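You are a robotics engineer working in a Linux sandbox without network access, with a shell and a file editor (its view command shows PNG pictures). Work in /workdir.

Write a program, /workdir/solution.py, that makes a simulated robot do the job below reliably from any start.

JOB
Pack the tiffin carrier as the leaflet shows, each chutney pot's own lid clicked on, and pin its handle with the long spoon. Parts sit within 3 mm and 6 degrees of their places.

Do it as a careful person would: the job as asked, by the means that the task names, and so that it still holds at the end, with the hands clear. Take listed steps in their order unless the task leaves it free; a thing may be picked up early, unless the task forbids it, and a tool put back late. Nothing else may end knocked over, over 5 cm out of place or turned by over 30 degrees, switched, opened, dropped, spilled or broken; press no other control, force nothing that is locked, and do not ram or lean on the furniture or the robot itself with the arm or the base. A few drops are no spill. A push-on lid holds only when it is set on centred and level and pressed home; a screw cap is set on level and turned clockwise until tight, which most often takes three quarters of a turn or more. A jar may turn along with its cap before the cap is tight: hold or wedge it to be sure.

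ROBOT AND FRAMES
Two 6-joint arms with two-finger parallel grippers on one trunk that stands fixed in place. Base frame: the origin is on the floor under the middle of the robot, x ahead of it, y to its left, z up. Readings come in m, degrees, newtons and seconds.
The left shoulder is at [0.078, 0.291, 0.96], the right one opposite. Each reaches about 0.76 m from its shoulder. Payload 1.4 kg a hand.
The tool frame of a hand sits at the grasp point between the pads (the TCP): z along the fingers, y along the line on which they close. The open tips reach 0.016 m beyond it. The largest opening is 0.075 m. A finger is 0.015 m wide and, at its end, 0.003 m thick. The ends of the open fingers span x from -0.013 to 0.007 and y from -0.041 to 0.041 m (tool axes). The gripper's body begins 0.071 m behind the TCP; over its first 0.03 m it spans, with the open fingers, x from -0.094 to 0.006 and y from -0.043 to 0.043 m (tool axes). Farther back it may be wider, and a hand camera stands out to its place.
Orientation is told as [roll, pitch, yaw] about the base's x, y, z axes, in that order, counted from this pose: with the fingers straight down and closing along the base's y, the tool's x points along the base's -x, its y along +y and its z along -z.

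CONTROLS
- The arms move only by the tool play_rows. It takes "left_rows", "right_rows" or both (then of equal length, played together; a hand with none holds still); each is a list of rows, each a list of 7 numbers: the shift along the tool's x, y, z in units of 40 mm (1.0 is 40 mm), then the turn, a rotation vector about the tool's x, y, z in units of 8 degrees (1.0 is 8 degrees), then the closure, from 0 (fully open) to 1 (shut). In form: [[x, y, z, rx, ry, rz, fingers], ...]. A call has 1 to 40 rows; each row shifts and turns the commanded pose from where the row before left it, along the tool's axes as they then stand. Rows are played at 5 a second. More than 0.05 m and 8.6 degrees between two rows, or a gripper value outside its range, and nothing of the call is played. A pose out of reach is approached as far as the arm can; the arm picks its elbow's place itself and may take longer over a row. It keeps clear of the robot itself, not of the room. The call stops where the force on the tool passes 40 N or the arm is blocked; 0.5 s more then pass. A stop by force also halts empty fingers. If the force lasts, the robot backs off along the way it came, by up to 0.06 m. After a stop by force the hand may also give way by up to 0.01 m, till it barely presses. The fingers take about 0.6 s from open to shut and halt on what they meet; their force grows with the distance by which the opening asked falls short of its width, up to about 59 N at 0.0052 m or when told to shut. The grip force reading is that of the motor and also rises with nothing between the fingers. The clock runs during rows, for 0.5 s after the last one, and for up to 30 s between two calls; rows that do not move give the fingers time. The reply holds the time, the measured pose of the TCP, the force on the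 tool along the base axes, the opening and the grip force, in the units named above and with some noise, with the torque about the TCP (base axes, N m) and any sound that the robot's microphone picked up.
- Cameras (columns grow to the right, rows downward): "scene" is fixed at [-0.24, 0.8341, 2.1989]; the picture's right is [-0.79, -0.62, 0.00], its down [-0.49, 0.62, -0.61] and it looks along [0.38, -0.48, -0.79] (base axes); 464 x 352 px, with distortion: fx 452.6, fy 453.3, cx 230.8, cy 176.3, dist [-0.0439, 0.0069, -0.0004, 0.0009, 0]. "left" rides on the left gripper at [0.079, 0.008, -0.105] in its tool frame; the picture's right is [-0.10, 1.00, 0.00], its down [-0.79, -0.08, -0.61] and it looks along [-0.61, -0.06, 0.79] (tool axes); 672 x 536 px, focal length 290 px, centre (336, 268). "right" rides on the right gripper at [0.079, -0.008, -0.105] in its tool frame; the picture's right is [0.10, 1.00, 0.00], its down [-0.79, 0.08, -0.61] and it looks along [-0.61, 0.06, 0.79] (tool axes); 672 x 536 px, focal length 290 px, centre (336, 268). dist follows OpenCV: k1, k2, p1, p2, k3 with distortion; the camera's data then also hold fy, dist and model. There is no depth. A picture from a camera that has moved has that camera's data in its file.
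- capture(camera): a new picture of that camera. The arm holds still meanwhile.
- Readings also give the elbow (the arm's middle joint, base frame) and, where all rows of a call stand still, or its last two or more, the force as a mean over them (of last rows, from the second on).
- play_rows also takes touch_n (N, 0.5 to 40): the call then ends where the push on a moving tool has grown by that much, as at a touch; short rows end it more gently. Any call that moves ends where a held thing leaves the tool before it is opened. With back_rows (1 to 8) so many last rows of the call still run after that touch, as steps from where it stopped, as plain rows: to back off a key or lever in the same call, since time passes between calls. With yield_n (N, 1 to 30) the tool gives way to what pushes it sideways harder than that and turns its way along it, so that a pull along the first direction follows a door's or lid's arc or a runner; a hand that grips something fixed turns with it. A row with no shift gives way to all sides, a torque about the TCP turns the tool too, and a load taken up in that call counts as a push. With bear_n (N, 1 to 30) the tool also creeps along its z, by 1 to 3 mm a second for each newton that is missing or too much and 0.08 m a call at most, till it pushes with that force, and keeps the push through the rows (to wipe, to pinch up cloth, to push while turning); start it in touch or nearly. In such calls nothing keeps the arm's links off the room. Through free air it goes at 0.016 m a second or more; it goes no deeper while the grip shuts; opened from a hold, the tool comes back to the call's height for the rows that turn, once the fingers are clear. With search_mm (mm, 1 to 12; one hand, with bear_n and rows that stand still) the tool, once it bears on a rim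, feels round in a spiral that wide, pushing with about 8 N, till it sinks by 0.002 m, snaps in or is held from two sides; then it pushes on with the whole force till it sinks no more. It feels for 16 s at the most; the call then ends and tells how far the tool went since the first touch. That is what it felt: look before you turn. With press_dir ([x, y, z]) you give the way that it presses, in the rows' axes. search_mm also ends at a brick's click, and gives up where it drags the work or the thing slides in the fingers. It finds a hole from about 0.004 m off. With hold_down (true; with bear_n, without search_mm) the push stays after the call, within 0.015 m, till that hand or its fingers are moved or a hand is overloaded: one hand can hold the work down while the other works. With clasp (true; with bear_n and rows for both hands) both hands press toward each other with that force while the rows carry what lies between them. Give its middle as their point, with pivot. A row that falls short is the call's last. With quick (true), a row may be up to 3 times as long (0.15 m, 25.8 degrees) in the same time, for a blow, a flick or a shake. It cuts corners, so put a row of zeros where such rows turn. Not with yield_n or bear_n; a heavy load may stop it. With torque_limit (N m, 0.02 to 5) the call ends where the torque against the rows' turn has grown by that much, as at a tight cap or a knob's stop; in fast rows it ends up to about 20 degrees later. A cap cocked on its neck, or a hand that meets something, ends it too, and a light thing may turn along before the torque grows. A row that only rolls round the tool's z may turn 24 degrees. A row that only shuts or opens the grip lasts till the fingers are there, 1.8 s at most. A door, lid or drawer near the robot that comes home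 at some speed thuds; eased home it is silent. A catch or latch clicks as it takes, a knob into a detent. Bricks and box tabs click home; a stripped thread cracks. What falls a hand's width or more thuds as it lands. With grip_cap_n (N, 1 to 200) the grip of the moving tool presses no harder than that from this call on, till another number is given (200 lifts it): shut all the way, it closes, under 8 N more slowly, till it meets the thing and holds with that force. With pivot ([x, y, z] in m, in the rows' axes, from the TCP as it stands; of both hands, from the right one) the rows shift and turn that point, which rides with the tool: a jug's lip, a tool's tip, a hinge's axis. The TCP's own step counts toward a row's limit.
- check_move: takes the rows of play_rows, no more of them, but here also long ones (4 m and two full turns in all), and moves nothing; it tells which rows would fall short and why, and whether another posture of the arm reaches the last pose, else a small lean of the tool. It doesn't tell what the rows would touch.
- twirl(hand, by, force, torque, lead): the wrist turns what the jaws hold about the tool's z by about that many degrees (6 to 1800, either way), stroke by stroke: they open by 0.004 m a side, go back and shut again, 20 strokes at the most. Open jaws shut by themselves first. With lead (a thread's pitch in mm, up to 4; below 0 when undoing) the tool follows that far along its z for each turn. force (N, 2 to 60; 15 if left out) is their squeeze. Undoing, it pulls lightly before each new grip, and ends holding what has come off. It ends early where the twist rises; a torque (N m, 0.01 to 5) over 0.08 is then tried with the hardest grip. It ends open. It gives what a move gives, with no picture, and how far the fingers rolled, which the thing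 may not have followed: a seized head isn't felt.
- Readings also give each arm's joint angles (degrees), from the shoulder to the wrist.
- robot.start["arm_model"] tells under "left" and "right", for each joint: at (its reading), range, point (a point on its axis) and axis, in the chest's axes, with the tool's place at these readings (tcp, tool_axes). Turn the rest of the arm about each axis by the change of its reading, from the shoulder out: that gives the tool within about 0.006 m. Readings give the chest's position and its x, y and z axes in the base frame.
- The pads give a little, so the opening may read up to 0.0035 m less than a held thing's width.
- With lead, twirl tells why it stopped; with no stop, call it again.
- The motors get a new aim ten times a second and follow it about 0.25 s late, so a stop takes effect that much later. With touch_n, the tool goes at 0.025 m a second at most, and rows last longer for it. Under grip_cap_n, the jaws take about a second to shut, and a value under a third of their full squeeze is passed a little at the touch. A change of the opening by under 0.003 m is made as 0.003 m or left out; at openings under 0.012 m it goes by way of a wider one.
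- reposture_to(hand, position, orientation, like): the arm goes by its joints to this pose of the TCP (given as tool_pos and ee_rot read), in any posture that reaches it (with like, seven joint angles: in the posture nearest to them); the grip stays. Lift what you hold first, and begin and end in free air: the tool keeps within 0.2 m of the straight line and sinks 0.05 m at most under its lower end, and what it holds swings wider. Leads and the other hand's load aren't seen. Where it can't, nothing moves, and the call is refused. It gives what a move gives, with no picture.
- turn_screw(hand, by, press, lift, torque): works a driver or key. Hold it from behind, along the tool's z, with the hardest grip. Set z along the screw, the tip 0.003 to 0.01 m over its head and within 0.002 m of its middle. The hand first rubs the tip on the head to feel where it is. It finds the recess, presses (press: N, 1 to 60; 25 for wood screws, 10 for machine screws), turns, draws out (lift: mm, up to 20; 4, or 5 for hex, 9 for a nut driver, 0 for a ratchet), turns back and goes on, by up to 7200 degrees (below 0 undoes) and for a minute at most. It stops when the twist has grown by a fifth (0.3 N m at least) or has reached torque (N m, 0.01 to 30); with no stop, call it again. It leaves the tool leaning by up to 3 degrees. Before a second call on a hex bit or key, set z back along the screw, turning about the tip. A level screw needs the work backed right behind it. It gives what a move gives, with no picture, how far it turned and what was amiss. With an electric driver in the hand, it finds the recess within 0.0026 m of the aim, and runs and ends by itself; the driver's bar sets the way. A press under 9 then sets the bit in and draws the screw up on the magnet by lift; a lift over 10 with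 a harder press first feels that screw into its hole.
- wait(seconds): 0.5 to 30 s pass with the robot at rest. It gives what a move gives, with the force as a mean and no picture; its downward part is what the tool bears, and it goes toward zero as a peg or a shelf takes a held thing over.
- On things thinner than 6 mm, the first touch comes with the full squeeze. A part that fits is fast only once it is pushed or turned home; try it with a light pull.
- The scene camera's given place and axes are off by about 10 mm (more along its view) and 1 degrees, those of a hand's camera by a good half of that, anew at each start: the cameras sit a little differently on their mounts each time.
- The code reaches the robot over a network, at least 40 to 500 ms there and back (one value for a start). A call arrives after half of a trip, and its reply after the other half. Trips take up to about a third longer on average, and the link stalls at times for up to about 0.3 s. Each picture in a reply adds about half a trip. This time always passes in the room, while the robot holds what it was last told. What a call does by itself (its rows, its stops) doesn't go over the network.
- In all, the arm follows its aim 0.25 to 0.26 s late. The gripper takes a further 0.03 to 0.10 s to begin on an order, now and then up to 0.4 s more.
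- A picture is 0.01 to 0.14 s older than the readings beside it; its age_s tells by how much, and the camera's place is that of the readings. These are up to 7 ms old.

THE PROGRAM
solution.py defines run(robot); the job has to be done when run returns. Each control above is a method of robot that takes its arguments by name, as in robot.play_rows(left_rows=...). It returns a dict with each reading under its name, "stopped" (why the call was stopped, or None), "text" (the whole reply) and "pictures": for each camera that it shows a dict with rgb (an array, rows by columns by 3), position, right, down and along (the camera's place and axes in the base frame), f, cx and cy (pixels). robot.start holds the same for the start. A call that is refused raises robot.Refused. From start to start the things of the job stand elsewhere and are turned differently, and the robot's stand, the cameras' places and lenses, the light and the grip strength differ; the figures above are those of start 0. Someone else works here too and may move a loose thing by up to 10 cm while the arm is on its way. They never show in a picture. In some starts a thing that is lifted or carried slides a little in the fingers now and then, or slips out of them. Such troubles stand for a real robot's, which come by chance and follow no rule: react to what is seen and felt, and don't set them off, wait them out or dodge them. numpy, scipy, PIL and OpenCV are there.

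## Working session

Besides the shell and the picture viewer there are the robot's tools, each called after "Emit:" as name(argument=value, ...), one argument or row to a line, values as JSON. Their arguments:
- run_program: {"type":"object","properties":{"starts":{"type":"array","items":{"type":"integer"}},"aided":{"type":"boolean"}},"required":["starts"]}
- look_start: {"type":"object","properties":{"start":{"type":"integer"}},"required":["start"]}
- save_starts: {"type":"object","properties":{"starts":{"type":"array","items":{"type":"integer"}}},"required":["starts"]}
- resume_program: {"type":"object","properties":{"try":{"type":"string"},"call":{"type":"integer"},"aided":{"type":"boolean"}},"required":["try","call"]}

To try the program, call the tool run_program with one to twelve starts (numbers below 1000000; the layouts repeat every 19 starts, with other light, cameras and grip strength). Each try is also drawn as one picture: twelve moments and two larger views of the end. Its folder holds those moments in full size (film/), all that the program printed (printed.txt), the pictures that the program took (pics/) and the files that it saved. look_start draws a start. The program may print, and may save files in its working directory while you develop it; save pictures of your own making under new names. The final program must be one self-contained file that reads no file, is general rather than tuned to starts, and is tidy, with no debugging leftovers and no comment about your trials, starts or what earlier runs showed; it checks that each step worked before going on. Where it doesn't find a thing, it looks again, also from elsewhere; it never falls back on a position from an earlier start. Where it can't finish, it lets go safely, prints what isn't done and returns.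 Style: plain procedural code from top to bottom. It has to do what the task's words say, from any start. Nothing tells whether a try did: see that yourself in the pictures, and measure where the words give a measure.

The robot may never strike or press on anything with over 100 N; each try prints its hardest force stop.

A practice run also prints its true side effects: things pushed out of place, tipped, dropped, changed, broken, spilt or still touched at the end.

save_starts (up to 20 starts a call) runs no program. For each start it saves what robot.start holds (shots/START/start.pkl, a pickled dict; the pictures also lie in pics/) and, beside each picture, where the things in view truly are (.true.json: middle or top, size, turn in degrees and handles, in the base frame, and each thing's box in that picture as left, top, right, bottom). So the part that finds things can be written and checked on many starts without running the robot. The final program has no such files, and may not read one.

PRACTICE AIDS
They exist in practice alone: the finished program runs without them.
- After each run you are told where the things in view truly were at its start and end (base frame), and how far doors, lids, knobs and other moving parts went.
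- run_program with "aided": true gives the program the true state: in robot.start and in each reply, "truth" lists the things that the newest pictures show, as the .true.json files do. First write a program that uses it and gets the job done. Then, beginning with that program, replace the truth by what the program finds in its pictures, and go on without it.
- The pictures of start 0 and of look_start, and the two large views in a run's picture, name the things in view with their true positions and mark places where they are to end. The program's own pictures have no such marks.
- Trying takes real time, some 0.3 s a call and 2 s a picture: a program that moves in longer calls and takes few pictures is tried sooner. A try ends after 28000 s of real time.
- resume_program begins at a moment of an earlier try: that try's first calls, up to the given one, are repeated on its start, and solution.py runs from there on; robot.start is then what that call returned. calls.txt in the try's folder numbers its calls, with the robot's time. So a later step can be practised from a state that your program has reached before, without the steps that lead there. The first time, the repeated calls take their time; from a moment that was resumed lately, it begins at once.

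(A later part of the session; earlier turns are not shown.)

```bash
cd /workdir; cat src/e_moving.py src/g_planning.py
```

```text
# ---------------------------------------------------------------- moving

OPEN, ARM_ROOM = 75, 78


@contextmanager
def mishaps_noted(robot):
    """Lets the program go on after a move that was stopped, refused or given up."""
    try:
        yield
    except (RuntimeError, robot.Refused) as mishap:
        print("Mishap:", mishap)
        LOG("MISHAP", mishap)  #D


def angles_for(hand, T):
    """The true joint angles that put the tool at T."""
    mean = belief["mean"]
    return joints(hand, pose(-mean[arms[hand]["base"]]) @ T @ inv(nudge(mean[frames[hand]["slot"]])))


def pose_at(hand, q):
    mean = belief["mean"]
    return pose(mean[arms[hand]["base"]]) @ chain(hand, q)[0] @ nudge(mean[frames[hand]["slot"]])


def reach(hand, T):
    """How many degrees the joints stay inside their limits with the tool at T. The last degrees of a
    stretching elbow add little reach and count for less."""
    true = angles_for(hand, T)
    q = true - belief["mean"][arms[hand]["errors"]][:6]
    spare = np.minimum(q, true) - LIMITS[:, 0]
    spare[..., 2] *= np.abs(spare[..., 2]) / 100
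    return np.minimum(spare, LIMITS[:, 1] - q).min(-1)


def links(hand, T):
    """Points along the middle of the arm, from the shoulder to the wrist, with the tool at T."""
    points = chain(hand, joints(hand, T))[2]
    return np.concatenate(np.linspace(points[..., 1:4, :], points[..., 2:5, :], 6), -2)


def arm_cloud(hand, T):
    """Points all over an arm and its hand whose tool is at T."""
    half, ball = arms[hand]["opening"] / 2, np.r_[np.eye(3), -np.eye(3), grid(*[[-0.58, 0.58]] * 3)]
    gripper = np.r_[grid([-94, -44, 7], [-half - 30, 0, half + 30], [-55, -100]), grid([0], [-half, half], [16, -20]),
                    grid([50, 100], [0], [-117]), grid([-80, -8], [-36, 36], [-140, -190])]
    middle = links(hand, T)
    return np.concatenate([apply(T, gripper)] + [middle + ARM_ROOM * way for way in ball], -2)


def obstacles(hand, but=()):
    """Points on the other arm and on all things that this hand does not hold."""
    things = [name for name in THINGS if frames[name]["known"] and not rides_on(name, [hand, *but])]
    return np.concatenate([arm_cloud(OTHER[hand], where(OTHER[hand]))] + [apply(where(name), frames[name]["cloud"]) for name in things])


def hand_gap(hand, T, opening, points):
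    """The least distance from the fingers, gripper, camera and wrist, at each of the poses T, to the points."""
    gaps = []
    for part in np.array_split(T, 1 + len(T) // 50):
        near = cKDTree(apply(part, [[-10, 0, -80]])[:, 0]).query(points)[0] < 175
        x, y, z = np.moveaxis(apply(inv(part), points[near]), -1, 0).astype(np.float32)
        roll = np.radians(SIDE[hand] * joints(hand, part)[:, 5:]).astype(np.float32)
        ahead = -(x + 44) * np.cos(roll) - y * np.sin(roll)
        out, axis = np.abs(y) - opening / 2, np.hypot(x + 44, y)
        back = np.minimum(out - 2.8 - 0.17 * (16 - z), 0.92 * (out - 7.5 + 0.43 * (z + 11.2)))
        rear = np.minimum(0.75 * (-x - 6.3 - 0.87 * (16 - z)), 0.95 * (z + 39 - 0.32 * (x + 56)))
        solids = [(-out, out - 25.5, back, rear, np.abs(x + 43.5) - 50.5, z - 16, -70 - z),
                  (np.abs(x + 43.5) - 50.5, out - 25.5, np.abs(z + 64) - 5),
                  (np.abs(x + 44) - 50, np.abs(y) - 43, np.abs(z + 86) - 15),
                  (axis - 32, z + 85),
                  (np.abs(x - 30) - 72, np.abs(y - 6 * SIDE[hand]) - 13, np.abs(z + 117) - 14),
                  (np.abs(ahead - 50) - 50, np.sqrt(np.abs(axis**2 - ahead**2) + (z + 166)**2) - 32)]
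        gaps.append(np.min([np.max(faces, 0) for faces in solids], (0, 2), initial=50))
    return np.concatenate(gaps)


def clearance(hand, T, points):
    """The least distance from the arm and what it holds, at each of the poses T, to the points, the trays and the trunk."""
    arm = arms[hand]
    corners = np.r_[grid([-6, 7], [-40, 40], [16]), grid([-94], [-60, 60], [-50]), [[100, 0, -105]]]
    gaps = np.minimum(hand_gap(hand, T, arm["opening"], points), cKDTree(points).query(links(hand, T))[0].min(1) - ARM_ROOM)
    if arm["holds"]:
        load, (radius, half, height) = inv(where(hand)) @ where(arm["holds"]), frames[arm["holds"]]["size"]
        near = cKDTree((T @ load)[:, :3, 3]).query(points)[0] < radius + half + height + 50
        x, y, z = np.moveaxis(apply(inv(T @ load), points[near]), -1, 0).astype(np.float32)
        gaps = np.minimum(gaps, np.max([np.hypot((np.abs(x) - half).clip(0), y) - radius, -z, z - height - 40], 0).min(1, initial=50))
        corners = np.r_[corners, apply(load, np.r_[ring(radius, 0)[::6, :3] + half * X, [-(radius + half) * X]])]
    x, _, z = np.moveaxis(apply(T, corners), -1, 0)
    return np.minimum(gaps, np.min([z - TRAY - 10, x - 110, np.maximum(x - 152, z - 875)], (0, 2)))


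def play(robot, hand, aims, **options):
    """Sends the commanded pose through the aims, in rows that are cut and rounded as the robot takes them."""
    arm, rows, passed = arms[hand], [], [arms[hand]["aim"]]
    for aim in aims:
        gap = inv(passed[-1]) @ aim
        count = 1 + int(max(norm(gap[:3, 3]) / 40, norm(turn_of(gap)) / 8))
        for part in line(passed[-1], aim, np.arange(1, count + 1) / count):
            step = inv(passed[-1]) @ part
            step = np.r_[step[:3, 3].round(1), turn_of(step).round(2)]
            passed.append(passed[-1] @ nudge(step))
            rows.append([*(step / [40, 40, 40, 8, 8, 8]).tolist(), arm["closure"]])
    for first in range(0, len(rows), 40):
        reply = robot.play_rows(**{hand + "_rows": rows[first:first + 40]}, **options)
        arm["aim"] = passed[min(first + 40, len(rows))]
        if reply["stopped"] or "out of reach" in reply["text"]:
            note_readings(reply)
            arm["aim"] = arm["read"]
            raise RuntimeError(reply["stopped"] or f"the {hand} arm fell short")
    return reply


def drive(robot, hand, path, free=True, push=0):
    """Takes the joints through a path of true angles. Each is commanded ahead by its friction, by what the
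    hand bears or pushes down with, and by the rest of its sag, which is learnt from moves that end in free air."""
    arm = arms[hand]
    ways, sides = [np.zeros(6)], [arm["play"]]
    for step in np.diff(path, axis=0, prepend=[angles_for(hand, where(hand))]):
        ways.append(np.clip(ways[-1] + step / 0.2, -1, 1))
        sides.append(np.clip(sides[-1] + step / 0.1, -1, 1))
    readings = path - joint_errors(hand, path, np.array(sides[1:]))[0]
    T, axes, points = chain(hand, path)
    levers = np.cross(axes, (T @ inv(where(hand)) @ where(arm["holds"] or hand))[:, None, :3, 3] - points)[..., 2]
    ahead = arm["sag"] + np.array(ways[1:]) * FRICTION + levers * np.c_[arm["bears"] - push] / STIFFNESS
    reply = play(robot, hand, chain(hand, readings + ahead)[0])
    if len(path) > 2:
        note_joints(hand, readings[-1] - np.clip(readings[-1] - readings[max(0, len(path) - 6)], -2, 2))
    note_readings(reply)
    LOG("drive", hand, len(path), "miss", readings[-1] - arm["q"], "way", ways[-1].round(1), "sag", arm["sag"], "ld", (levers[-1] * arm["bears"] / STIFFNESS)[1:5], "err", (where(hand) - pose_at(hand, path[-1]))[:3, 3].round(1), "F", arm["force"], "op %.1f" % arm["opening"], reply["stopped"] or "", file="moves.txt")  #D
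    if free:
        miss = readings[-1] - arm["q"]
        arm["sag"] = np.clip(arm["sag"] + 0.6 * miss - 0.35 * miss.clip(-0.4, 0.4), -1, 1)
    return reply


def line(A, B, shares):
    shares = np.asarray(shares)[:, None]
    return pose(A[:3, 3] + shares * (B - A)[:3, 3], A[:3, :3] @ turn(shares * turn_of(inv(A) @ B)))


def distance(A, B):
    """How far two poses are apart, a degree counting as a millimetre."""
    return np.hypot(norm((A - B)[..., :3, 3], axis=-1), norm(turn_of(inv(A) @ B), axis=-1))


def eased(n):
    return (1 - np.cos(np.pi * np.arange(1, n + 1) / n)) / 2


def follow(robot, hand, way, free=True, push=0):
    """Takes the tool through these poses, one to a row."""
    if reach(hand, way).min() < -0.2:
        raise RuntimeError(f"the {hand} arm cannot reach")
    return drive(robot, hand, angles_for(hand, way), free, push)


def slide(robot, hand, T, pace=4, free=True):
    """Moves the tool straight to T, by about so many mm a row."""
    now = where(hand)
    return follow(robot, hand, line(now, T, eased(int(distance(now, T) / pace) + 1)), free)


def settle(robot, hand, T, slack=(0.8, 0.8, 1.4), marks=((0, 0, 10),)):
    """Corrects the tool in free air till these points of it are within the slack of their places at T."""
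    misses = []
    for attempt in range(12):
        misses.append((apply(where(hand), marks) - apply(T, marks)) / slack)
        if length(misses[-1]).max() < 0.9 + 0.08 * attempt and norm(turn_of(inv(T) @ where(hand))) < 1:
            break
        if attempt > 1 and length(np.mean(misses[-2:], 0)).max() > 4:
            arms[hand]["sag"] = np.zeros(6)
            raise RuntimeError(f"something is in the {hand} hand's way")
        slide(robot, hand, T, 3)
    LOG("settle", hand, attempt, (apply(where(hand), marks) - apply(T, marks)).ravel(), turn_of(where(hand) @ inv(T)))  #D


def detours(hand, ends, count=900):
    """Postures scattered about and above the straight way between two poses."""
    plain, sizes = line(*ends, chance.uniform(-0.5, 1.5, count).clip(0, 1)), chance.random((count, 1))**2
    poses = pose(plain[:, :3, 3] + np.outer(chance.uniform(0, 220, count), Z) + sizes * chance.normal(0, 110, (count, 3)),
                 turn(sizes**2 * chance.normal(0, [8, 8, 70], (count, 3))) @ plain[:, :3, :3])
    limits = LIMITS + belief["mean"][arms[hand]["errors"]][:6, None] + [[60, -60], [45, -3], [15, -15], [4, -3], [4, -4], [4, -4]]
    return np.clip(angles_for(hand, poses), *limits.T)


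def travel(robot, hand, T):
    """Takes the tool to T, clear of everything and with its load level. Routes grow from both ends till they meet."""
    ends, points, held = np.array([where(hand), T]), obstacles(hand), arms[hand]["holds"]
    (first, last), at_ends = angles_for(hand, ends), clearance(hand, ends, points) - 2

    def span(a, b):
        return norm((a - b) * LEVERS)

    def free_part(a, b, leeway):
        path = np.linspace(a, b, int(span(a, b) / 7) + 2)
        poses = pose_at(hand, path)
        needed = np.min(at_ends + norm(poses[:, None, :3, 3] - ends[:, :3, 3], axis=-1) / 15, 1, initial=20)
        tipping = np.degrees(norm(poses[:, None, 2, :3] - ends[:, 2, :3], axis=-1).min(1)) if held else 0
        return path[:np.argmax(np.r_[np.maximum(needed - clearance(hand, poses, points), tipping - 12) > leeway, True])]

    trees = [[first]], [[last]]
    for k, target in enumerate([last, *detours(hand, ends)] if reach(hand, T) > -0.2 else []):
        leeway, halves = k / 150, {}
        for side in k % 2, 1 - k % 2:
            route = min(trees[side], key=lambda route: span(route[-1], target) * chance.uniform(1, 2))
            path = free_part(route[-1], target, leeway)
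            trees[side].extend(route + [q] for q in path[-3:1:-7])
            target, halves[side] = path[-1], route + [path[-1]]
        if span(halves[0][-1], halves[1][-1]) < 1:
            break
    else:
        LOG("travel", hand, T[:3, 3], "legs", 0, "tried", 999, "FAILED", "ends", at_ends + 2)  #D
        raise RuntimeError(f"the {hand} hand has no free way")
    route, path = halves[0] + halves[1][::-1], []
    while len(route) > 1:
        skip = next(k for k in reversed(range(len(route))) if k == 1 or span(free_part(route[0], route[k], leeway)[-1], route[k]) < 1)
        path.append(route[0] + np.outer(eased(int(span(route[0], route[skip]) / (14 if held else 20)) + 3), route[skip] - route[0]))
        route = route[skip:]
    LOG("travel", hand, T[:3, 3], "legs", len(path), "tried", k, "ends", at_ends + 2)  #D
    drive(robot, hand, np.concatenate(path))


def rest(robot, hand):
    T = pose([330, 350 * SIDE[hand], 950], facing(0, 5))
    if distance(where(hand), T) > 20:
        travel(robot, hand, T)


def grip(robot, hand, opening, force=200):
    arms[hand]["closure"] = float(np.clip(1 - opening / OPEN, 0, 1))
    note_readings(play(robot, hand, [arms[hand]["aim"]] * 3, grip_cap_n=force))
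    LOG("grip", hand, "%.1f" % opening, force, "-> %.1f" % arms[hand]["opening"], DEV['rec'][-1][2][hand + '_finger_force'])  #D


def viewpoint(hand, target, heading, lean, away, slant=0.3, tilt=0, shun=()):
    """The reachable, free pose that comes nearest to looking at the target in this way, mirrored for the right hand."""
    changes = grid(range(-60, 61, 15), range(-24, 41, 8), range(-30, 121, 30), [-0.15, 0, 0.15], [-15, 0, 15])
    options = changes[np.argsort(norm(changes / [15, 8, 30, 0.12, 10], axis=1))] + [heading, lean, away, slant, tilt]
    R = facing(SIDE[hand] * options[:, 0], options[:, 1], SIDE[hand] * options[:, 4])
    sight = np.c_[-options[:, 3], 0 * options[:, 3], np.sqrt(1 - options[:, 3]**2)] * options[:, 2:3] + [79, 0, -105]
    poses, points = pose(target - (R @ sight[..., None])[..., 0], R), np.concatenate([obstacles(hand), *shun])
    poses = poses[reach(hand, poses) > 5]
    for first in range(0, len(poses), 50):
        free = clearance(hand, poses[first:first + 50], points) > 28
        if free.any():
            return poses[first + np.argmax(free)]
    raise RuntimeError(f"the {hand} camera has no place to look from")


# ---------------------------------------------------------------- choosing grips and ways

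PITCH, FLOOR = 41, 3.7
PLACES = {  # the leaflet's steps in their order: what a thing goes on, and where
    IDLIS[0]: ("carrier", (26.2, -26.2, FLOOR)),
    IDLIS[1]: ("carrier", (-26.2, -26.2, FLOOR)),
    IDLIS[2]: ("carrier", (26.2, 26.2, FLOOR)),
    IDLIS[3]: ("carrier", (-26.2, 26.2, FLOOR)),
    TIERS[0]: ("carrier", (0, 0, PITCH)),
    "red pot": ("carrier", (0, 30, PITCH + FLOOR)),
    "green pot": ("carrier", (0, -30, PITCH + FLOOR)),
    "red cap": ("red pot", (0, 0, 19.5)),
    "green cap": ("green pot", (0, 0, 19.5)),
    TIERS[1]: ("carrier", (0, 0, 2 * PITCH)),
    VADAS[0]: ("carrier", (28.6, -16.5, 2 * PITCH + FLOOR)),
    VADAS[1]: ("carrier", (-28.6, -16.5, 2 * PITCH + FLOOR)),
    VADAS[2]: ("carrier", (0, 33, 2 * PITCH + FLOOR)),
    "lid": ("carrier", (0, 0, 3 * PITCH)),
    "handle": ("carrier", (0, 0, 132)),
    "spoon": ("carrier", (18.3, 0, 148.3)),
}
# The pads touch at "point" and their tips reach past it by "depth". "turns" leave a thing alike. It comes from
# "entry" or else from above, goes to its place against "axis", and is lined up at each of the distances "stops"
# but the last, where it is let go. The other hand watches that from "views": a distance along the axis and a viewpoint.
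USUAL = dict(headings=[0], leans=range(-10, 41, 5), tilts=[0], turns=range(0, 360, 4), force=200,
             entry=None, axis=Z, stops=[6, 0.5], views=[])
ASIDE, ABOVE, IN_FRONT = (15, -10, 10, 270, 0.3, -50), (80, -120, 10, 230, 0, 30), (25, -20, 55, 210, 0.2, 30)
GRIPS = {
    "carrier": dict(USUAL, point=(-71.6, 0, 140), depth=16, width=3, weight=2.3, headings=[90], turns=[0]),
    "tier": dict(USUAL, point=(0, -66, 34), depth=12, width=3, weight=1.3, headings=[0, 180],
                 entry=(0, -55, 18), stops=[7, 0.5], views=[ASIDE]),
    "lid": dict(USUAL, point=(0, 0, 20), depth=7, width=19.4, weight=1, entry=(0, -55, 18), stops=[8, 0.5], views=[ASIDE]),
    "handle": dict(USUAL, point=(0, 0, 57.4), depth=10, width=14, weight=1, tilts=range(-40, 41, 5), turns=[0, 180],
                   stops=[44, 34, 22, 12, 1], views=[ASIDE]),
    "spoon": dict(USUAL, point=(54.7, 0, 12), depth=3.3, width=12, weight=0.4, headings=[0, 180], leans=[-10, 0, 30], turns=[0],
                  entry=(190, 0, 0), axis=X, stops=[167.5, 159, 151, 30.5, 22.5, 13], views=[ABOVE, IN_FRONT]),
    "pin": dict(USUAL, point=(87.3, 0, 12), depth=7, width=31, weight=0.2, headings=[0, 180], turns=[0],
                axis=X, stops=[10, 0], views=[IN_FRONT]),
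    "pot": dict(USUAL, point=(0, 0, 21), depth=7, width=44, weight=0.4, force=12, stops=[2.5]),
    "closed pot": dict(USUAL, point=(0, 0, 26), depth=5, width=50.6, weight=0.4, force=8, stops=[2.5]),
    "cap": dict(USUAL, point=(0, 0, 6), depth=3, width=50.6, weight=0, force=8, stops=[9, 3]),
    "idli": dict(USUAL, point=(0, 0, 9.6), depth=5, width=46, weight=0.2, force=3.5, stops=[7]),
    "vada": dict(USUAL, point=(0, 0, 10), depth=5, width=52, weight=0.2, force=3.5, stops=[5]),
}


def style_of(name):
    return GRIPS[frames[name]["kind"]]


def trouble(hand, poses, name, rise):
    """How tight the hand is at each of the poses round a thing, and whether it can rise from there."""
    spare = np.minimum(reach(hand, poses), reach(hand, pose(rise * Z) @ poses))
    gaps = np.full(spare.shape, -50.0)
    if spare.max() > 1:
        gaps[spare > 1] = hand_gap(hand, poses[spare > 1], style_of(name)["width"] + 4, obstacles(hand, [name]))
    DEV['gaps'] = gaps, spare  #D
    return np.exp(-gaps / 3) + np.exp(-spare.clip(0) / 3) + (angles_for(hand, poses)[..., 5] / 1000)**2


def turns_of(name):
    return pose(R=turn(np.outer(style_of(name)["turns"], Z)))


def releases(hand, name, goal, holds):
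    """The poses in its goal's frame at which a thing may be let go, and the trouble of each with each hold.
    Food may be let go tilted a little to the side, which makes room for the fingers."""
    style = style_of(name)
    tilts = np.outer([0, -5, 5, -10, 10] if name in IDLIS + VADAS else [0], np.cross(holds[0, :3, 1], Z))
    options = (turns_of(name)[:, None] @ pose(-3 * Z, turn(tilts)) @ pose(3 * Z)).reshape(-1, 4, 4)
    shifts = [*np.outer([1, 0.5], style["entry"])] if style["entry"] else []
    troubles = [trouble(hand, goal @ pose(shift) @ options @ holds[:, None], name, 30 if name in ("handle", "spoon") else 80)
                for shift in shifts + [style["stops"][-1] * style["axis"]]]
    return options, sum(troubles) + 16 * (1 - options[:, 2, 2])


def choose_grip(hand, name, goal):
    """The tool's pose in the thing's frame that is best for taking it and for letting it go at its goal."""
    style, turns = style_of(name), turns_of(name)
    angles = grid(style["headings"], style["leans"], style["tilts"])
    holds = pose(style["point"], facing(*angles.T)) @ pose((style["depth"] - 16) * Z + np.outer(angles[:, 1] / 20, X))
    holds[:, 2, 3] += (1.6 - apply(holds, [[7, 0, 16]])[:, 0, 2]).clip(0)
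    taking = trouble(hand, where(name) @ turns @ holds[:, None], name, 80 if frames[name]["on"] and not style["views"] else 50)
    g1 = DEV['gaps']  #D
    leaving = releases(hand, name, goal, holds)[1]
    best = np.argmin(taking.min(1) + leaving.min(1) + norm((angles[:, 1:] - [10, 0]) / 100, axis=1)**2)
    if max(taking[best].min(), leaving[best].min()) > 3:
        raise RuntimeError(f"the {hand} hand has no grip on the {name}")
    i, j = taking[best].argmin(), leaving[best].argmin(); DEV['plan'] = (*angles[best], g1[0][best, i], g1[1][best, i], DEV['gaps'][0][best, j], DEV['gaps'][1][best, j]); LOG('grip plan', name, hand, 'style/gap,spare x2', np.round(DEV['plan'], 1))  #D
    return turns[taking[best].argmin()] @ holds[best]


def way_out(hand, T):
    """Steps up from T, each to the side where there is more room, till the hand is in the open or the arm at its limit."""
    steps, way, points = grid([0, -1.5, 1.5], [0, -1.5, 1.5], [5], [0], [0], [0, -1.2, 1.2]), [T], obstacles(hand)
    points = points[norm(points - T[:3, 3], axis=1) < 300]
    while len(way) < 40:
        options = pose(way[-1][:3, 3] + steps[:, :3], turn(steps[:, 3:]) @ way[-1][:3, :3])
        gaps, spare = clearance(hand, options, points), reach(hand, options)
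        best = np.argmax(np.minimum(gaps, len(way) - 1) + np.minimum(spare, 3) - 0.5 * norm(steps, axis=1))
        way.append(options[best])
        if len(way) > 7 and (gaps[best] > 14 or spare[best] < 1.8):
            break
    LOG("way", len(way), (way[-1] - T)[:3, 3], turn_of(way[-1] @ inv(T))[2].round(), clearance(hand, np.array(way), points).round().astype(int))  #D
    return np.array(way)
```

```bash
cd /workdir/dev; cat build.py ed.py ld.py t26.py dry.py sm.py; diff -r ../src ../src_021 && echo same
```

```text
#!/usr/bin/env python3
"""build.py [final] | [exp.py [state.pkl]]"""
import sys,glob,base64,zlib
src=''.join(open(f).read() for f in sorted(glob.glob('/workdir/src/[a-z]_*.py')))
if sys.argv[1:]==['final']:
    src=''.join(l for l in src.splitlines(True) if not l.rstrip().endswith('#D'))
    while '\n\n\n\n' in src: src=src.replace('\n\n\n\n','\n\n\n')
else:
    if len(sys.argv)>2: src+='\nSAVED=%r\n'%base64.b64encode(zlib.compress(open(sys.argv[2],'rb').read()))+'def RESUME(robot):\n    begin(robot.start if "left_tool_pos" in robot.start else FAKE); RESTORE(pickle.loads(zlib.decompress(base64.b64decode(SAVED))))\nFAKE={h+k:v for h in ("left","right") for k,v in dict(_tool_pos=[.3,0,.95],_ee_rot=[0,0,0],_opening=.075,_force=[0,0,0]).items()}\n'
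    if len(sys.argv)>1: src+=open(sys.argv[1]).read()
    src+=open('/workdir/dev/dbg.py').read()
compile(src,'s','exec'); open('/workdir/solution.py','w').write(src); print(len(src.splitlines()),'lines')
def sub(f,a,b):
    f='/workdir/src/'+f if '/' not in f else f
    s=open(f).read(); assert s.count(a)==1,(f,a,s.count(a)); open(f,'w').write(s.replace(a,b))
def cut(f,a,b,new):
    f='/workdir/src/'+f if '/' not in f else f
    s=open(f).read(); i=s.index(a); j=s.index(b,i+1) if b else len(s); open(f,'w').write(s[:i]+new+s[j:])
def S(f,a,b):
    import glob; sub(glob.glob('/workdir/src/%s_*.py'%f)[0],a,b)
import glob,pickle,cv2,numpy as np,os
src=''.join(open(f).read() for f in sorted(glob.glob('/workdir/src/[a-z]_*.py')))
if 'def run(' not in src: src+='\ndef run(r): pass\n'
os.chdir('/tmp')
exec(src+open('/workdir/dev/dbg.py').read())
VERB=[False]
def LOG(*a,file=None):
    if VERB[0]: print(*a)
study=_study
FAKE={h+k:v for h in ("left","right") for k,v in dict(_tool_pos=[.3,0,.95],_ee_rot=[0,0,0],_opening=.075,_force=[0,0,0],_finger_force=0).items()}
def LP(run,n):
    d=pickle.load(open('/workdir/runs/%s/p%03d.pkl'%(run,n),'rb')); begin(FAKE); RESTORE(d['state']); d['shot']['rgb']=cv2.imdecode(d['shot']['rgb'],1); return d
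def LM(run,tag):
    begin(FAKE); RESTORE(pickle.load(open('/workdir/runs/%s/m_%s.pkl'%(run,tag),'rb')))
from ld import *
import sys,ld,time
# t26.py run name n,n : replay look() on saved pictures
VERB[0]=True
class Rb:
    def capture(s,camera): return dict(pictures={camera:d['shot']})
for n in sys.argv[3].split(','):
    d=LP(sys.argv[1],int(n)); name=sys.argv[2]; a=where(name); DEBUG.clear(); t=time.time()
    pic=prepare(d['hand'],d['shot']); mask_hands(pic); k=len(with_load(pic,name))
    r=look(Rb(),d['hand'],name); print(n,r,'edges',k,[x for x in DEBUG],(where(name)-a)[:3,3],'C',where('carrier')[:2,3],round(yaw_of(where('carrier'))),'%.1fs'%(time.time()-t))
from lay import *
import ld,time
# dry.py layouts : whole job with perfect sensing, checks the planning
def segs(h,q):
    T,ax,p=chain(h,q)
    return dict(upper=(p[1],p[2]),fore=(p[2],p[3]),link=(p[3],p[4]),j4=(p[4],p[4]+SIDE[h]*70*ax[4]),motor=(p[5],apply(T,[[-44,0,-75]])[0]),cam=tuple(apply(T,[[0,0,-117],[88,0,-117]])),fing=tuple(apply(T,[[-44,0,-60],[0,0,16]])))
S=np.linspace(0,1,12)[:,None]
def sd(a,b): return norm((a[0]+S*(a[1]-a[0]))[:,None]-(b[0]+S*(b[1]-b[0])),axis=-1).min()
R={}
def dr(r,h,p,free=True,push=0):
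    o=segs(OTHER[h],arms[OTHER[h]]['q']); R['rows']+=len(p)
    for q in p[::-4]:
        if norm((chain(h,q)[0]-where(OTHER[h]))[:3,3])<330:
            m=segs(h,q)
            for a in m:
                for b in o:
                    if {a,b}&{'upper','fore','link'} and (d:=sd(m[a],o[b]))<R['d'][0]: R['d']=(round(d),h,a,b,R['step'])
    note_joints(h,p[-1]-joint_errors(h,p[-1],arms[h]['play'])[0]); arms[h]['q']=p[-1]-joint_errors(h,p[-1],arms[h]['play'])[0]
    return dict(heard='snap')
def gr(r,h,op,force=200): arms[h]['opening']=op if op else style_of(R['step'])['width']
def lg(*a,**k):
    if a[0]=='STEP': R['step']=a[1]
    if a[0]=='travel' and a[6]>R['k'][0]: R['k']=(a[6],R['step'])
    if a[0]=='release' and 'idli' in a[1]: R['tilt'].append(int(round(np.degrees(np.arccos(turn(a[2])[2,2])))))
    if V: print(*a)
vp=ld.viewpoint
def vp2(h,*a):
    T=vp(h,*a)
    if R['step']=='spoon': R['v'].append((inv(where('carrier')@pose(160*Z))@T@pose([79,0,-105]))[:3,3].round().astype(int).tolist())
    return T
ld.drive=dr; ld.grip=gr; ld.look=lambda *a,**k: True; ld.LOG=lg; ld.MARK=ld.CHECK=lambda *a: None; ld.viewpoint=vp2
class Rb: Refused=KeyError
V='v' in sys.argv
for s in [int(a) for a in sys.argv[1:] if a!='v']:
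    SETUP(s%19); t=time.time(); R.update(d=(999,),k=(0,),v=[],rows=0,tilt=[])
    g=np.random.default_rng(s)
    for h in SIDE: belief['mean'][arms[h]['errors']][:6]=g.normal(size=6)*ERROR_SPREAD[0]*.8; belief['mean'][arms[h]['base']]=g.normal(size=3)*10; note_joints(h,joints(h,pose([330,350*SIDE[h],950],facing(0,5))))
    gap=(middle_of('right')+middle_of('left'))[1]/2+15; C=nudge(np.r_[middle_of('right')[0]-88,np.clip(0,gap-25,gap+25),740,0,0,-80])
    left=pack(Rb,{"carrier": (None, C), **{name: (base, pose(offset)) for name, (base, offset) in PLACES.items()}})
    for h in SIDE: rest(Rb,h)
    print(s,left,R['d'],R['k'],R['v'],R['tilt'],R['rows'],'%.0fs'%(time.time()-t),flush=True)
import sys,glob,re
# sm.py RUNNO : one summary per start
for d in sorted(glob.glob('/workdir/runs/%s_*'%sys.argv[1])):
    L=open(d+'/log.txt').read().split('\n'); print('##',d.split('/')[-1],[l for l in L if '=====' in l][-1])
    steps={}; last={}; moved={}; lost={}; cur='survey'; ev=[]
    for l in L:
        if m:=re.match(r'\d+ STEP (.*) (\d+)',l): steps[m[1]]=int(m[2]); cur=m[1]
        if 'CHECK inspected' in l:
            for m in re.finditer(r'(\w+) true\((\S+) (\S+) (\S+) t(\S+)\)',l): last[m[1]]=[float(v) for v in m.groups()[1:]]
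        if m:=re.match(r'\d+ +MOVED (\D+) ',l): moved[m[1]]=moved.get(m[1],0)+1
        if m:=re.match(r'(\d+) +LOST (\D+) (still|found)',l): lost.setdefault(m[2],[]).append(m[1]+m[3][0])
        if 'MISHAP' in l or ('!!' in l and 'snap' not in l) or 'Error' in l: ev.append('%s{%s}'%(l.replace('MISHAP ','')[:130],cur))
    G=dict(fiid=(26.2,-26.2),seid=(-26.2,-26.2),thid=(26.2,26.2),foid=(-26.2,26.2),repo=(0,30),grpo=(0,-30),reca=(0,30),grca=(0,-30),fiva=(28.6,-16.5),seva=(-28.6,-16.5),thva=(0,33),spo=(18.3,0))
    if last: print('  err',' '.join('%s:%.1f'%(k,((v[0]-G.get(k,(0,0))[0])**2+(v[1]-G.get(k,(0,0))[1])**2)**.5)+('/t%d'%v[3] if v[3]>2 else '') for k,v in last.items()))
    print('  retries',{k:v for k,v in steps.items() if v>1},'snaps',sum('snap' in l for l in L),'moved',moved,'lost',{k:v if len(v)<5 else v[:2]+[len(v)]+v[-1:] for k,v in lost.items()})
    for e in ev[:int(sys.argv[2]) if sys.argv[2:] else 8]: print('   ',e)
same
```

```bash
cd /workdir/dev; ls; cat dbg*.py 2>/dev/null | head -120; df -h /workdir | tail -1; ls ../runs | tail -30
```

```text
an5.py
an7.py
an8.py
b_shapes_param.py
base0.py
build.py
cam.py
cams.pkl
cams1.pkl
dbg.py
dry.py
e1.py
e2.py
e3.py
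e4.py
e5.py
e6.py
e7.py
e8.py
ed.py
ev.py
feas.py
fing.py
fing2.py
fit1.py
fit2.py
kin.py
kin2.py
lay.py
ld.py
leaf.py
lg.py
ly.py
mont.py
mp.py
off.py
oj.py
ov.py
par.json
r1.py
shapefit.py
sm.py
t1.py
t10.py
t11.py
t12.py
t13.py
t14.py
t15.py
t16.py
t17.py
t18.py
t19.py
t2.py
t20.py
t21.py
t22.py
t23.py
t24.py
t25.py
t26.py
t27.py
t28.py
t3.py
t4.py
t5.py
t6.py
t7.py
t8.py
t9.py
vis0.py
x1.py
x2.py
x3.py
z.py


# ---- dev only
import pickle, time, traceback, base64, zlib
np.set_printoptions(precision=2, suppress=True, linewidth=250)
DEV = dict(calls=0, clock=0, pics=0, truth=None, rec=[])
KIND = {'tiffin carrier': 'carrier', 'tiffin lid': 'lid', 'carrying handle': 'handle', 'long tiffin spoon': 'spoon', 'mint chutney pot': 'green pot', 'tomato chutney pot': 'red pot', 'green pot lid': 'green cap', 'red pot lid': 'red cap', 'steel tier': 'tier', 'idli': 'idli', 'vada': 'vada'}
def LOG(*a, file='log.txt'):
    with open(file, 'a') as f: print('%d' % DEV['calls'], *a, file=f)
def SHORT(n): return ''.join(w[:2] for w in n.split()) if ' ' in n else n[:3]
def STATE():
    return dict(arms=arms, belief=belief, frames={k: {a: b for a, b in v.items() if a not in ('edges', 'cloud', 'tubes', 'boxes', 'colour', 'radius', 'size')} for k, v in frames.items()}, calls=DEV['calls'], pics=DEV['pics'])
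def RESTORE(s):
    arms.update(s['arms']); belief.update(s['belief'])
    for k, v in s['frames'].items(): frames[k].update(v)
    DEV.update(calls=s['calls'], pics=s['pics'])
def MARK(tag):
    EVENTS.append(('mark', tag, None)); pickle.dump(EVENTS, open('events.pkl', 'wb'))
    LOG('=====', tag, 'clock', DEV['clock'], 'cpu %.0f' % time.process_time()); pickle.dump(STATE(), open('m_%s.pkl' % tag.replace(' ', '_'), 'wb'))
def DRAW(pic, rgb, k=1):
    a = (255 * (rgb[..., ::-1] / 255)**0.8).astype(np.uint8); h = pic['hand']; a = cv2.resize(a, None, fx=k, fy=k, interpolation=cv2.INTER_CUBIC)
    for n in [n for n in THINGS if frames[n]['known']]:
        e = in_sight(pic, n)
        if len(e):
            _, _, u, ac = outline(pic, e, inv(where((h, 'camera'))) @ where(n)); d = norm(offsets(pic, u, ac), axis=1)
            for p, dd in zip(u, d): cv2.circle(a, tuple(int(v) for v in ((p + .5) * k - .5) * 16), 10, (0, 255, 0) if dd < 1.3 else (0, 0, 255), -1, cv2.LINE_AA, 4)
    return np.ascontiguousarray(a[::-1, ::-1])
_study = study
def study(hand, shot, *a, **k):
    DEV['pics'] += 1; n = DEV['pics']
    if DEBUG: LOG('  found', ' '.join('%s:%s:%s:%s' % (SHORT(d[0]), *d[1:]) for d in DEBUG), file='finds.txt')
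    DEBUG.clear(); s = STATE(); s = dict(s, belief={k: v for k, v in belief.items()})
    pickle.dump(dict(state=s, hand=hand, shot=dict(shot, rgb=cv2.imencode('.png', shot['rgb'])[1]), truth=DEV['truth']), open('p%03d.pkl' % n, 'wb'))
    pic = _study(hand, shot, *a, **k)
    LOG('pic', n, hand, ' '.join('%s:%s:%s:%s' % (SHORT(d[0]), *d[1:]) for d in DEBUG)); DEBUG.clear()
    im = DRAW(pic, shot['rgb']); cv2.putText(im, '%d %s' % (n, hand), (3, 14), 0, 0.5, (0, 255, 255)); cv2.imwrite('o%03d.jpg' % n, im, [1, 92])
    return pic
CZ = dict({'closed pot': 13}, pin=10.2, carrier=86.5, tier=23, lid=13.5, handle=33, spoon=10.2, pot=13, cap=4.7, idli=9.6, vada=10)
def CHECK(robot, tag, name):
    if DEV['truth'] is None: return
    if robot and DEV.get('extra', 1): robot.capture(camera='right' if name in ON_TRAY['right'] else 'left')
    EVENTS.append(('check', (tag, name), DEV['truth']))
    tr = DEV['truth'] or []; C = [t for t in tr if t['name'] == 'tiffin carrier']
    if not C: return
    yaw = yaw_of(where('carrier')); yaw = np.clip(yaw, C[0]['yaw'] - .5, C[0]['yaw'] + .5)
    Ci = inv(nudge(np.r_[np.array(C[0]['centre'][:2]) * 1000, 740, 0, 0, yaw])); out = []
    for n in [n for n in PLACES if n == name or (tag == 'inspected' and frames[n]['on'] and -25 < (where(n) - where(name))[2, 3] < 25)]:
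        M = inv(where('carrier')) @ where(n); m = (M @ pose(CZ[frames[n]['kind']] * Z))[:3, 3]
        c = [(apply(Ci, [np.array(t['centre']) * 1000])[0], t) for t in tr if KIND.get(t['name'], '?').split()[-1] == n.split()[-1]]
        p, t = min(c, key=lambda v: norm(v[0] - m), default=(m + 99, None))
        if norm(p - m) < 30: out.append('%s true(%.1f %.1f %.1f t%s) mine(%.1f %.1f %.1f t%.1f)' % (SHORT(n), p[0], p[1], p[2] - CZ[frames[n]['kind']], t['tilt'], m[0], m[1], m[2] - CZ[frames[n]['kind']], np.degrees(np.arccos(min(1, M[2, 2])))))
        elif n == name: out.append('%s NOTRUTH mine(%.1f %.1f %.1f)' % (SHORT(n), *M[:3, 3]))
    LOG('CHECK', tag, *out, '| C', C[0]['centre'][:2], C[0]['yaw'], C[0]['tilt'])
EVENTS = []
def WRAP(fn):
    f = globals()[fn]
    def g(*a):
        EVENTS.append((fn, a, {h: arms[h].get('opening') for h in arms})); return f(*a)
    globals()[fn] = g
for fn in ('note_joints', 'note_grip', 'note_release'): WRAP(fn)
_look = look
def look(robot, *a, **k):
    EVENTS.append(('look', a, DEV['pics'] + 1)); return _look(robot, *a, **k)
class REC:
    def __init__(s, r): s.r = r; s.start = r.start; s.Refused = r.Refused
    def __getattr__(s, name):
        def call(**k):
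            DEV['calls'] += 1; r = getattr(s.r, name)(**k)
            if name == 'capture': DEV['truth'] = r.get('truth')
            else:
                DEV['clock'] = r.get('clock'); DEV['rec'].append((DEV['calls'], {h: arms[h]['aim'] for h in arms}, {a: b for a, b in r.items() if a not in ('pictures', 'truth')}))
                odd = [l for l in r['text'].split('\n') if not l.startswith(('left_', 'right_', 'chest', 'clock', 'left joints', 'right joints', 'stops so far'))]
                if r.get('stopped') or odd: LOG('!!', r.get('stopped'), odd)
            return r
        return call
_run = run
def run(robot):
    t = time.time()
    try: _run(REC(robot))
    except Exception: print(traceback.format_exc()[-700:]); LOG(traceback.format_exc())
    pickle.dump(DEV['rec'], open('rec.pkl', 'wb')); MARK('end'); print('real %.0f cpu %.0f pics %d' % (time.time() - t, time.process_time(), DEV['pics']))
/dev/vda        252G   11G   71G  14% /
018_start0
019_start1
019_start12
019_start14
019_start15
019_start18
019_start3
019_start4
019_start9
020_start19
020_start25
020_start27
020_start28
020_start33
020_start34
020_start35
020_start37
021_start39
021_start40
021_start41
021_start42
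021_start43
021_start45
021_start48
021_start49
021_start50
021_start51
021_start53
021_start55
022_start48
```

```bash
cd /workdir/dev; python3 build.py final; python3 sm.py 021 3 | cut -c1-260; cat t23.py t24.py lay.py | head -80
```

```text
1324 lines
## 021_start39 553 ===== end clock 1151.9 cpu 145
  err fiid:1.0 seid:0.9 thid:0.9 foid:1.9 fiti:1.0 repo:0.6 grpo:2.0 grca:2.0 seti:0.0 fiva:0.6
  retries {'third idli': 2, 'second vada': 6} snaps 2 moved {'first idli': 1, 'carrier': 3, 'first tier': 1, 'first vada': 2, 'second vada': 4} lost {'green cap': ['317s'], 'second vada': ['449s', '486s', 17, '549s']}
    445 !! stopped in row 27 (right hand): the held thing left the tool; the commanded pose is now the measured one ['heard: thud', 's{second vada}
    445 stopped in row 27 (right hand): the held thing left the tool; the commanded pose is now the measured one{second vada}
    473 something is in the right hand's way{second vada}
## 021_start40 807 ===== end clock 1516.9 cpu 190
  err fiid:1.6 seid:1.1 thid:1.0 foid:2.7 fiti:1.4 repo:1.7 grpo:1.1 reca:1.7 grca:1.1 seti:1.0 fiva:0.7 seva:0.8 thva:0.8 lid:1.0 han:2.0 spo:1.9
  retries {'carrier': 2, 'first idli': 3, 'second idli': 3, 'fourth idli': 3, 'green pot': 2, 'first vada': 2, 'spoon': 2} snaps 2 moved {'carrier': 7, 'first idli': 1, 'second idli': 1, 'first tier': 2} lost {}
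    73 !! stopped in row 11 (right hand): the held thing left the tool; the commanded pose is now the measured one ['heard: thud', 'st{first idli}
    73 stopped in row 11 (right hand): the held thing left the tool; the commanded pose is now the measured one{first idli}
    277 something is in the right hand's way{fourth idli}
## 021_start41 632 ===== end clock 1385.7 cpu 154
  err fiid:1.1 seid:0.5 thid:0.5 foid:1.8 fiti:1.4 repo:1.6 grpo:1.6 grca:1.6 seti:1.0 fiva:0.1 seva:1.2 thva:1.5 lid:0.0 han:1.0 spo:0.7
  retries {'first idli': 2, 'spoon': 2} snaps 2 moved {'carrier': 3, 'lid': 1} lost {}
## 021_start42 604 ===== end clock 1339.5 cpu 141
  err fiid:1.0 seid:1.4 thid:1.4 foid:0.4 fiti:1.0 repo:0.4 grpo:0.6 grca:0.6 seti:1.0 fiva:1.0 seva:0.8 thva:0.5 lid:0.0 han:1.0 spo:1.3
  retries {'spoon': 2} snaps 2 moved {'carrier': 1} lost {}
## 021_start43 712 ===== end clock 1409.3 cpu 171
  err fiid:1.1 seid:1.1 thid:0.5 foid:0.5 fiti:1.0 repo:0.7 grpo:0.7 reca:0.7 grca:0.7 seti:0.0 fiva:0.9 seva:0.4 thva:1.1 lid:1.0 han:0.0 spo:2.0
  retries {'first vada': 5, 'third vada': 4, 'spoon': 2} snaps 2 moved {'first tier': 1, 'third vada': 1} lost {'first vada': ['384s', '387f']}
    384 something was moved during the work on the first vada{first vada}
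    402 !! stopped in row 1 (right hand): the held thing left the tool; the commanded pose is now the measured one ['stopped in row 1 {first vada}
    402 stopped in row 1 (right hand): the held thing left the tool; the commanded pose is now the measured one{first vada}
## 021_start45 690 ===== end clock 1345.5 cpu 164
  err fiid:0.5 seid:1.1 thid:0.5 foid:1.1 fiti:1.4 repo:0.7 grpo:0.7 grca:0.7 seti:0.0 fiva:0.1 seva:1.5 thva:0.5 lid:0.0 han:1.0 spo:1.2
  retries {'third idli': 2, 'red pot': 2, 'second vada': 2, 'spoon': 2} snaps 2 moved {'carrier': 2, 'first tier': 1, 'red pot': 1, 'second tier': 1} lost {}
## 021_start48 690 ===== end clock 1383.7 cpu 165
  err fiid:0.9 seid:2.7 thid:1.8 foid:2.6 fiti:1.0 repo:0.8 grpo:1.4 grca:1.4 seti:1.0 fiva:2.2 seva:0.8 thva:0.4 lid:0.0 han:1.0 spo:0.9
  retries {'second idli': 2, 'fourth idli': 3, 'first vada': 3, 'second vada': 2, 'spoon': 2} snaps 2 moved {'carrier': 2} lost {'first vada': ['422s', '425f']}
    212 something is in the right hand's way{fourth idli}
    220 something is in the right hand's way{fourth idli}
    422 something was moved during the work on the first vada{first vada}
## 021_start49 602 ===== end clock 1464.9 cpu 156
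  err fiid:1.5 seid:1.0 thid:0.4 foid:1.3 fiti:1.4 repo:1.2 grpo:1.7 grca:1.7 seti:1.0 fiva:1.2 seva:1.5 thva:0.7 lid:1.4 han:0.0 spo:1.4
  retries {'spoon': 2} snaps 2 moved {'carrier': 1, 'handle': 1} lost {}
## 021_start50 690 ===== end clock 1476.1 cpu 159
  err fiid:0.9 seid:1.7 thid:1.2 foid:0.4 fiti:1.0 repo:0.6 grpo:1.7 grca:1.7 seti:0.0 fiva:0.5 seva:1.1 thva:0.7 lid:0.0 han:0.0 spo:2.9
  retries {'second vada': 2, 'spoon': 2} snaps 2 moved {'carrier': 1, 'first tier': 1} lost {}
## 021_start51 690 ===== end clock 1373.7 cpu 156
  err fiid:0.8 seid:1.3 thid:1.2 foid:1.7 fiti:0.0 repo:0.6 grpo:0.8 grca:0.8 seti:0.0 fiva:1.1 seva:1.6 thva:0.2 lid:0.0 han:0.0 spo:2.4
  retries {'first idli': 2, 'second idli': 2, 'spoon': 2} snaps 2 moved {'carrier': 4} lost {}
## 021_start53 684 ===== end clock 1492.5 cpu 156
  err fiid:1.1 seid:1.1 thid:0.5 foid:0.5 fiti:1.4 repo:1.6 grpo:0.7 grca:0.7 seti:0.0 fiva:0.9 seva:0.4 thva:1.1 lid:1.0 han:0.0 spo:1.6
  retries {'green cap': 2, 'second vada': 2, 'spoon': 2} snaps 2 moved {'carrier': 1, 'second vada': 1} lost {}
## 021_start55 655 ===== end clock 1425.2 cpu 167
  err fiid:0.6 seid:0.6 thid:1.3 foid:1.9 fiti:1.0 repo:0.6 grpo:2.0 reca:0.6 grca:2.0 seti:1.0 fiva:1.0 seva:1.5 thva:0.7 lid:1.0 han:0.0 spo:0.1
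  retries {'fourth idli': 2, 'red pot': 2, 'third vada': 2, 'spoon': 2} snaps 2 moved {'carrier': 4, 'first tier': 1} lost {}
    157 something is in the right hand's way{fourth idli}
from ld import *
import re,sys
# release statistics: shift of food between lined-up and rest, in horizontal tool axes
rows=[]
for run in sorted(sum([glob.glob('/workdir/runs/%s_*'%r) for r in sys.argv[1:]],[])):
    L=open(run+'/log.txt').read().split('\n'); pic=None
    for i,l in enumerate(L):
        if m:=re.match(r'\d+ pic (\d+)',l): pic=int(m[1])
        if m:=re.match(r'\d+ STEP (.*) (\d+)',l): name,tr=m[1],int(m[2])
        if m:=re.match(r'\d+ grip plan .*\[(.*)\]',l): plan=[float(v) for v in m[1].split()]
        if (m:=re.match(r'\d+ CHECK lined up \w\w(id|va|po) true\((\S+) (\S+) (\S+) t(\S+)\) mine\((\S+) (\S+) (\S+) t(\S+)\)',l)) and (o:=re.match(r'\d+ CHECK opened \w+ true\((\S+) (\S+) (\S+)',L[i+2])):
            v=np.array([float(x) for x in m.groups()[1:]]); e=np.array([float(x) for x in o.groups()]); op=float(L[i+1].split()[-2])
            d=LP(run.split('/')[-1],pic); h=d['hand']; C=inv(where('carrier')); H=C@where(h); M=C@where(name)
            y=H[:3,1]*[1,1,0]; y/=norm(y); x=np.cross(Z,y); R=np.array([x[:2],y[:2]])
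            t=np.degrees(R@M[:2,2]); g=np.array(PLACES[name][1][:2])
            rows.append((name,tr,plan[1],*t,*(R@(v[:2]-v[4:6])),v[2]-v[6],*(R@(e[:2]-v[:2])),*(R@(e[:2]-g)),op,run[-11:]))
pickle.dump(rows,open('/tmp/rel.pkl','wb'))
import collections
G=collections.defaultdict(list)
for r in rows: G[(r[0],int(5*round(r[4]/5)))].append(r[2:-1])
print('name tiltY n | lean tx ty | est err xyz | shift xy | final err xy | op ;; sd')
for k,v in sorted(G.items()):
    v=np.array(v); print(k,len(v),v.mean(0).round(1),v.std(0)[3:10].round(1))
import re,sys,glob,collections,numpy as np
np.set_printoptions(precision=2,suppress=True,linewidth=200)
G=collections.defaultdict(list)
for run in sorted(sum([glob.glob('/workdir/runs/%s_*'%r) for r in sys.argv[1:]],[])):
    last={}
    for l in open(run+'/log.txt'):
        if 'CHECK inspected' in l:
            for m in re.finditer(r'(\w+) true\((\S+) (\S+) (\S+) t\S+\) mine\((\S+) (\S+) (\S+) t',l):
                v=np.array([float(x) for x in m.groups()[1:]]); last[m[1]]=v[:3]-v[3:]
    for k,v in last.items(): G[k].append(v)
for k,v in G.items(): v=np.array(v); print(k,len(v),'bias',v.mean(0),'sd',v.std(0),'max',np.linalg.norm(v[:,:2],axis=1).max().round(1))
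from ld import *
import sys; sys.path.insert(0,'/workdir'); from tools_truth import truth
def SETUP(s):
    begin(FAKE); tr=truth(s); used=set()
    for h,sd in SIDE.items(): note_joints(h,joints(h,pose([250,450*sd,1050],facing(0,5))))
    for t in tr:
        k=KIND[t['name']]; n=[n for n in THINGS if (n==k or n.split()[-1]==k) and n not in used][0]; used.add(n)
        put(n,nudge(np.r_[np.array(t['centre'][:2])*1000,740 if k=='carrier' else 744,0,0,t['yaw']]),[0]*6)
    for a,b in (('red','green'),('green','red')):
        if not frames[a+' cap']['known']: put(a+' cap',where(a+' pot')@pose([0,80,0]),[0]*6)
    return [n for n in THINGS if not frames[n]['known']]
if __name__=='__main__':
    np.set_printoptions(precision=0)
    for s in range(19):
        m=SETUP(s); print(s,*[where(n)[:2,3] for n in ('carrier','spoon','handle','lid','red cap') if n not in m],round(yaw_of(where('carrier'))),round(yaw_of(where('spoon'))),middle_of('right')[:2],middle_of('left')[:2],'gap',round((middle_of('right')+middle_of('left'))[1]/2+15),m)
    print({k:len(frames[k]['cloud']) for k in THINGS})
```

```bash
cd /workdir/dev; python3 t23.py 2>&1 | tail -30 | cut -c1-200; python3 t24.py 2>&1 | tail -20 | cut -c1-200
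```

```text
name tiltY n | lean tx ty | est err xyz | shift xy | final err xy | op ;; sd
```

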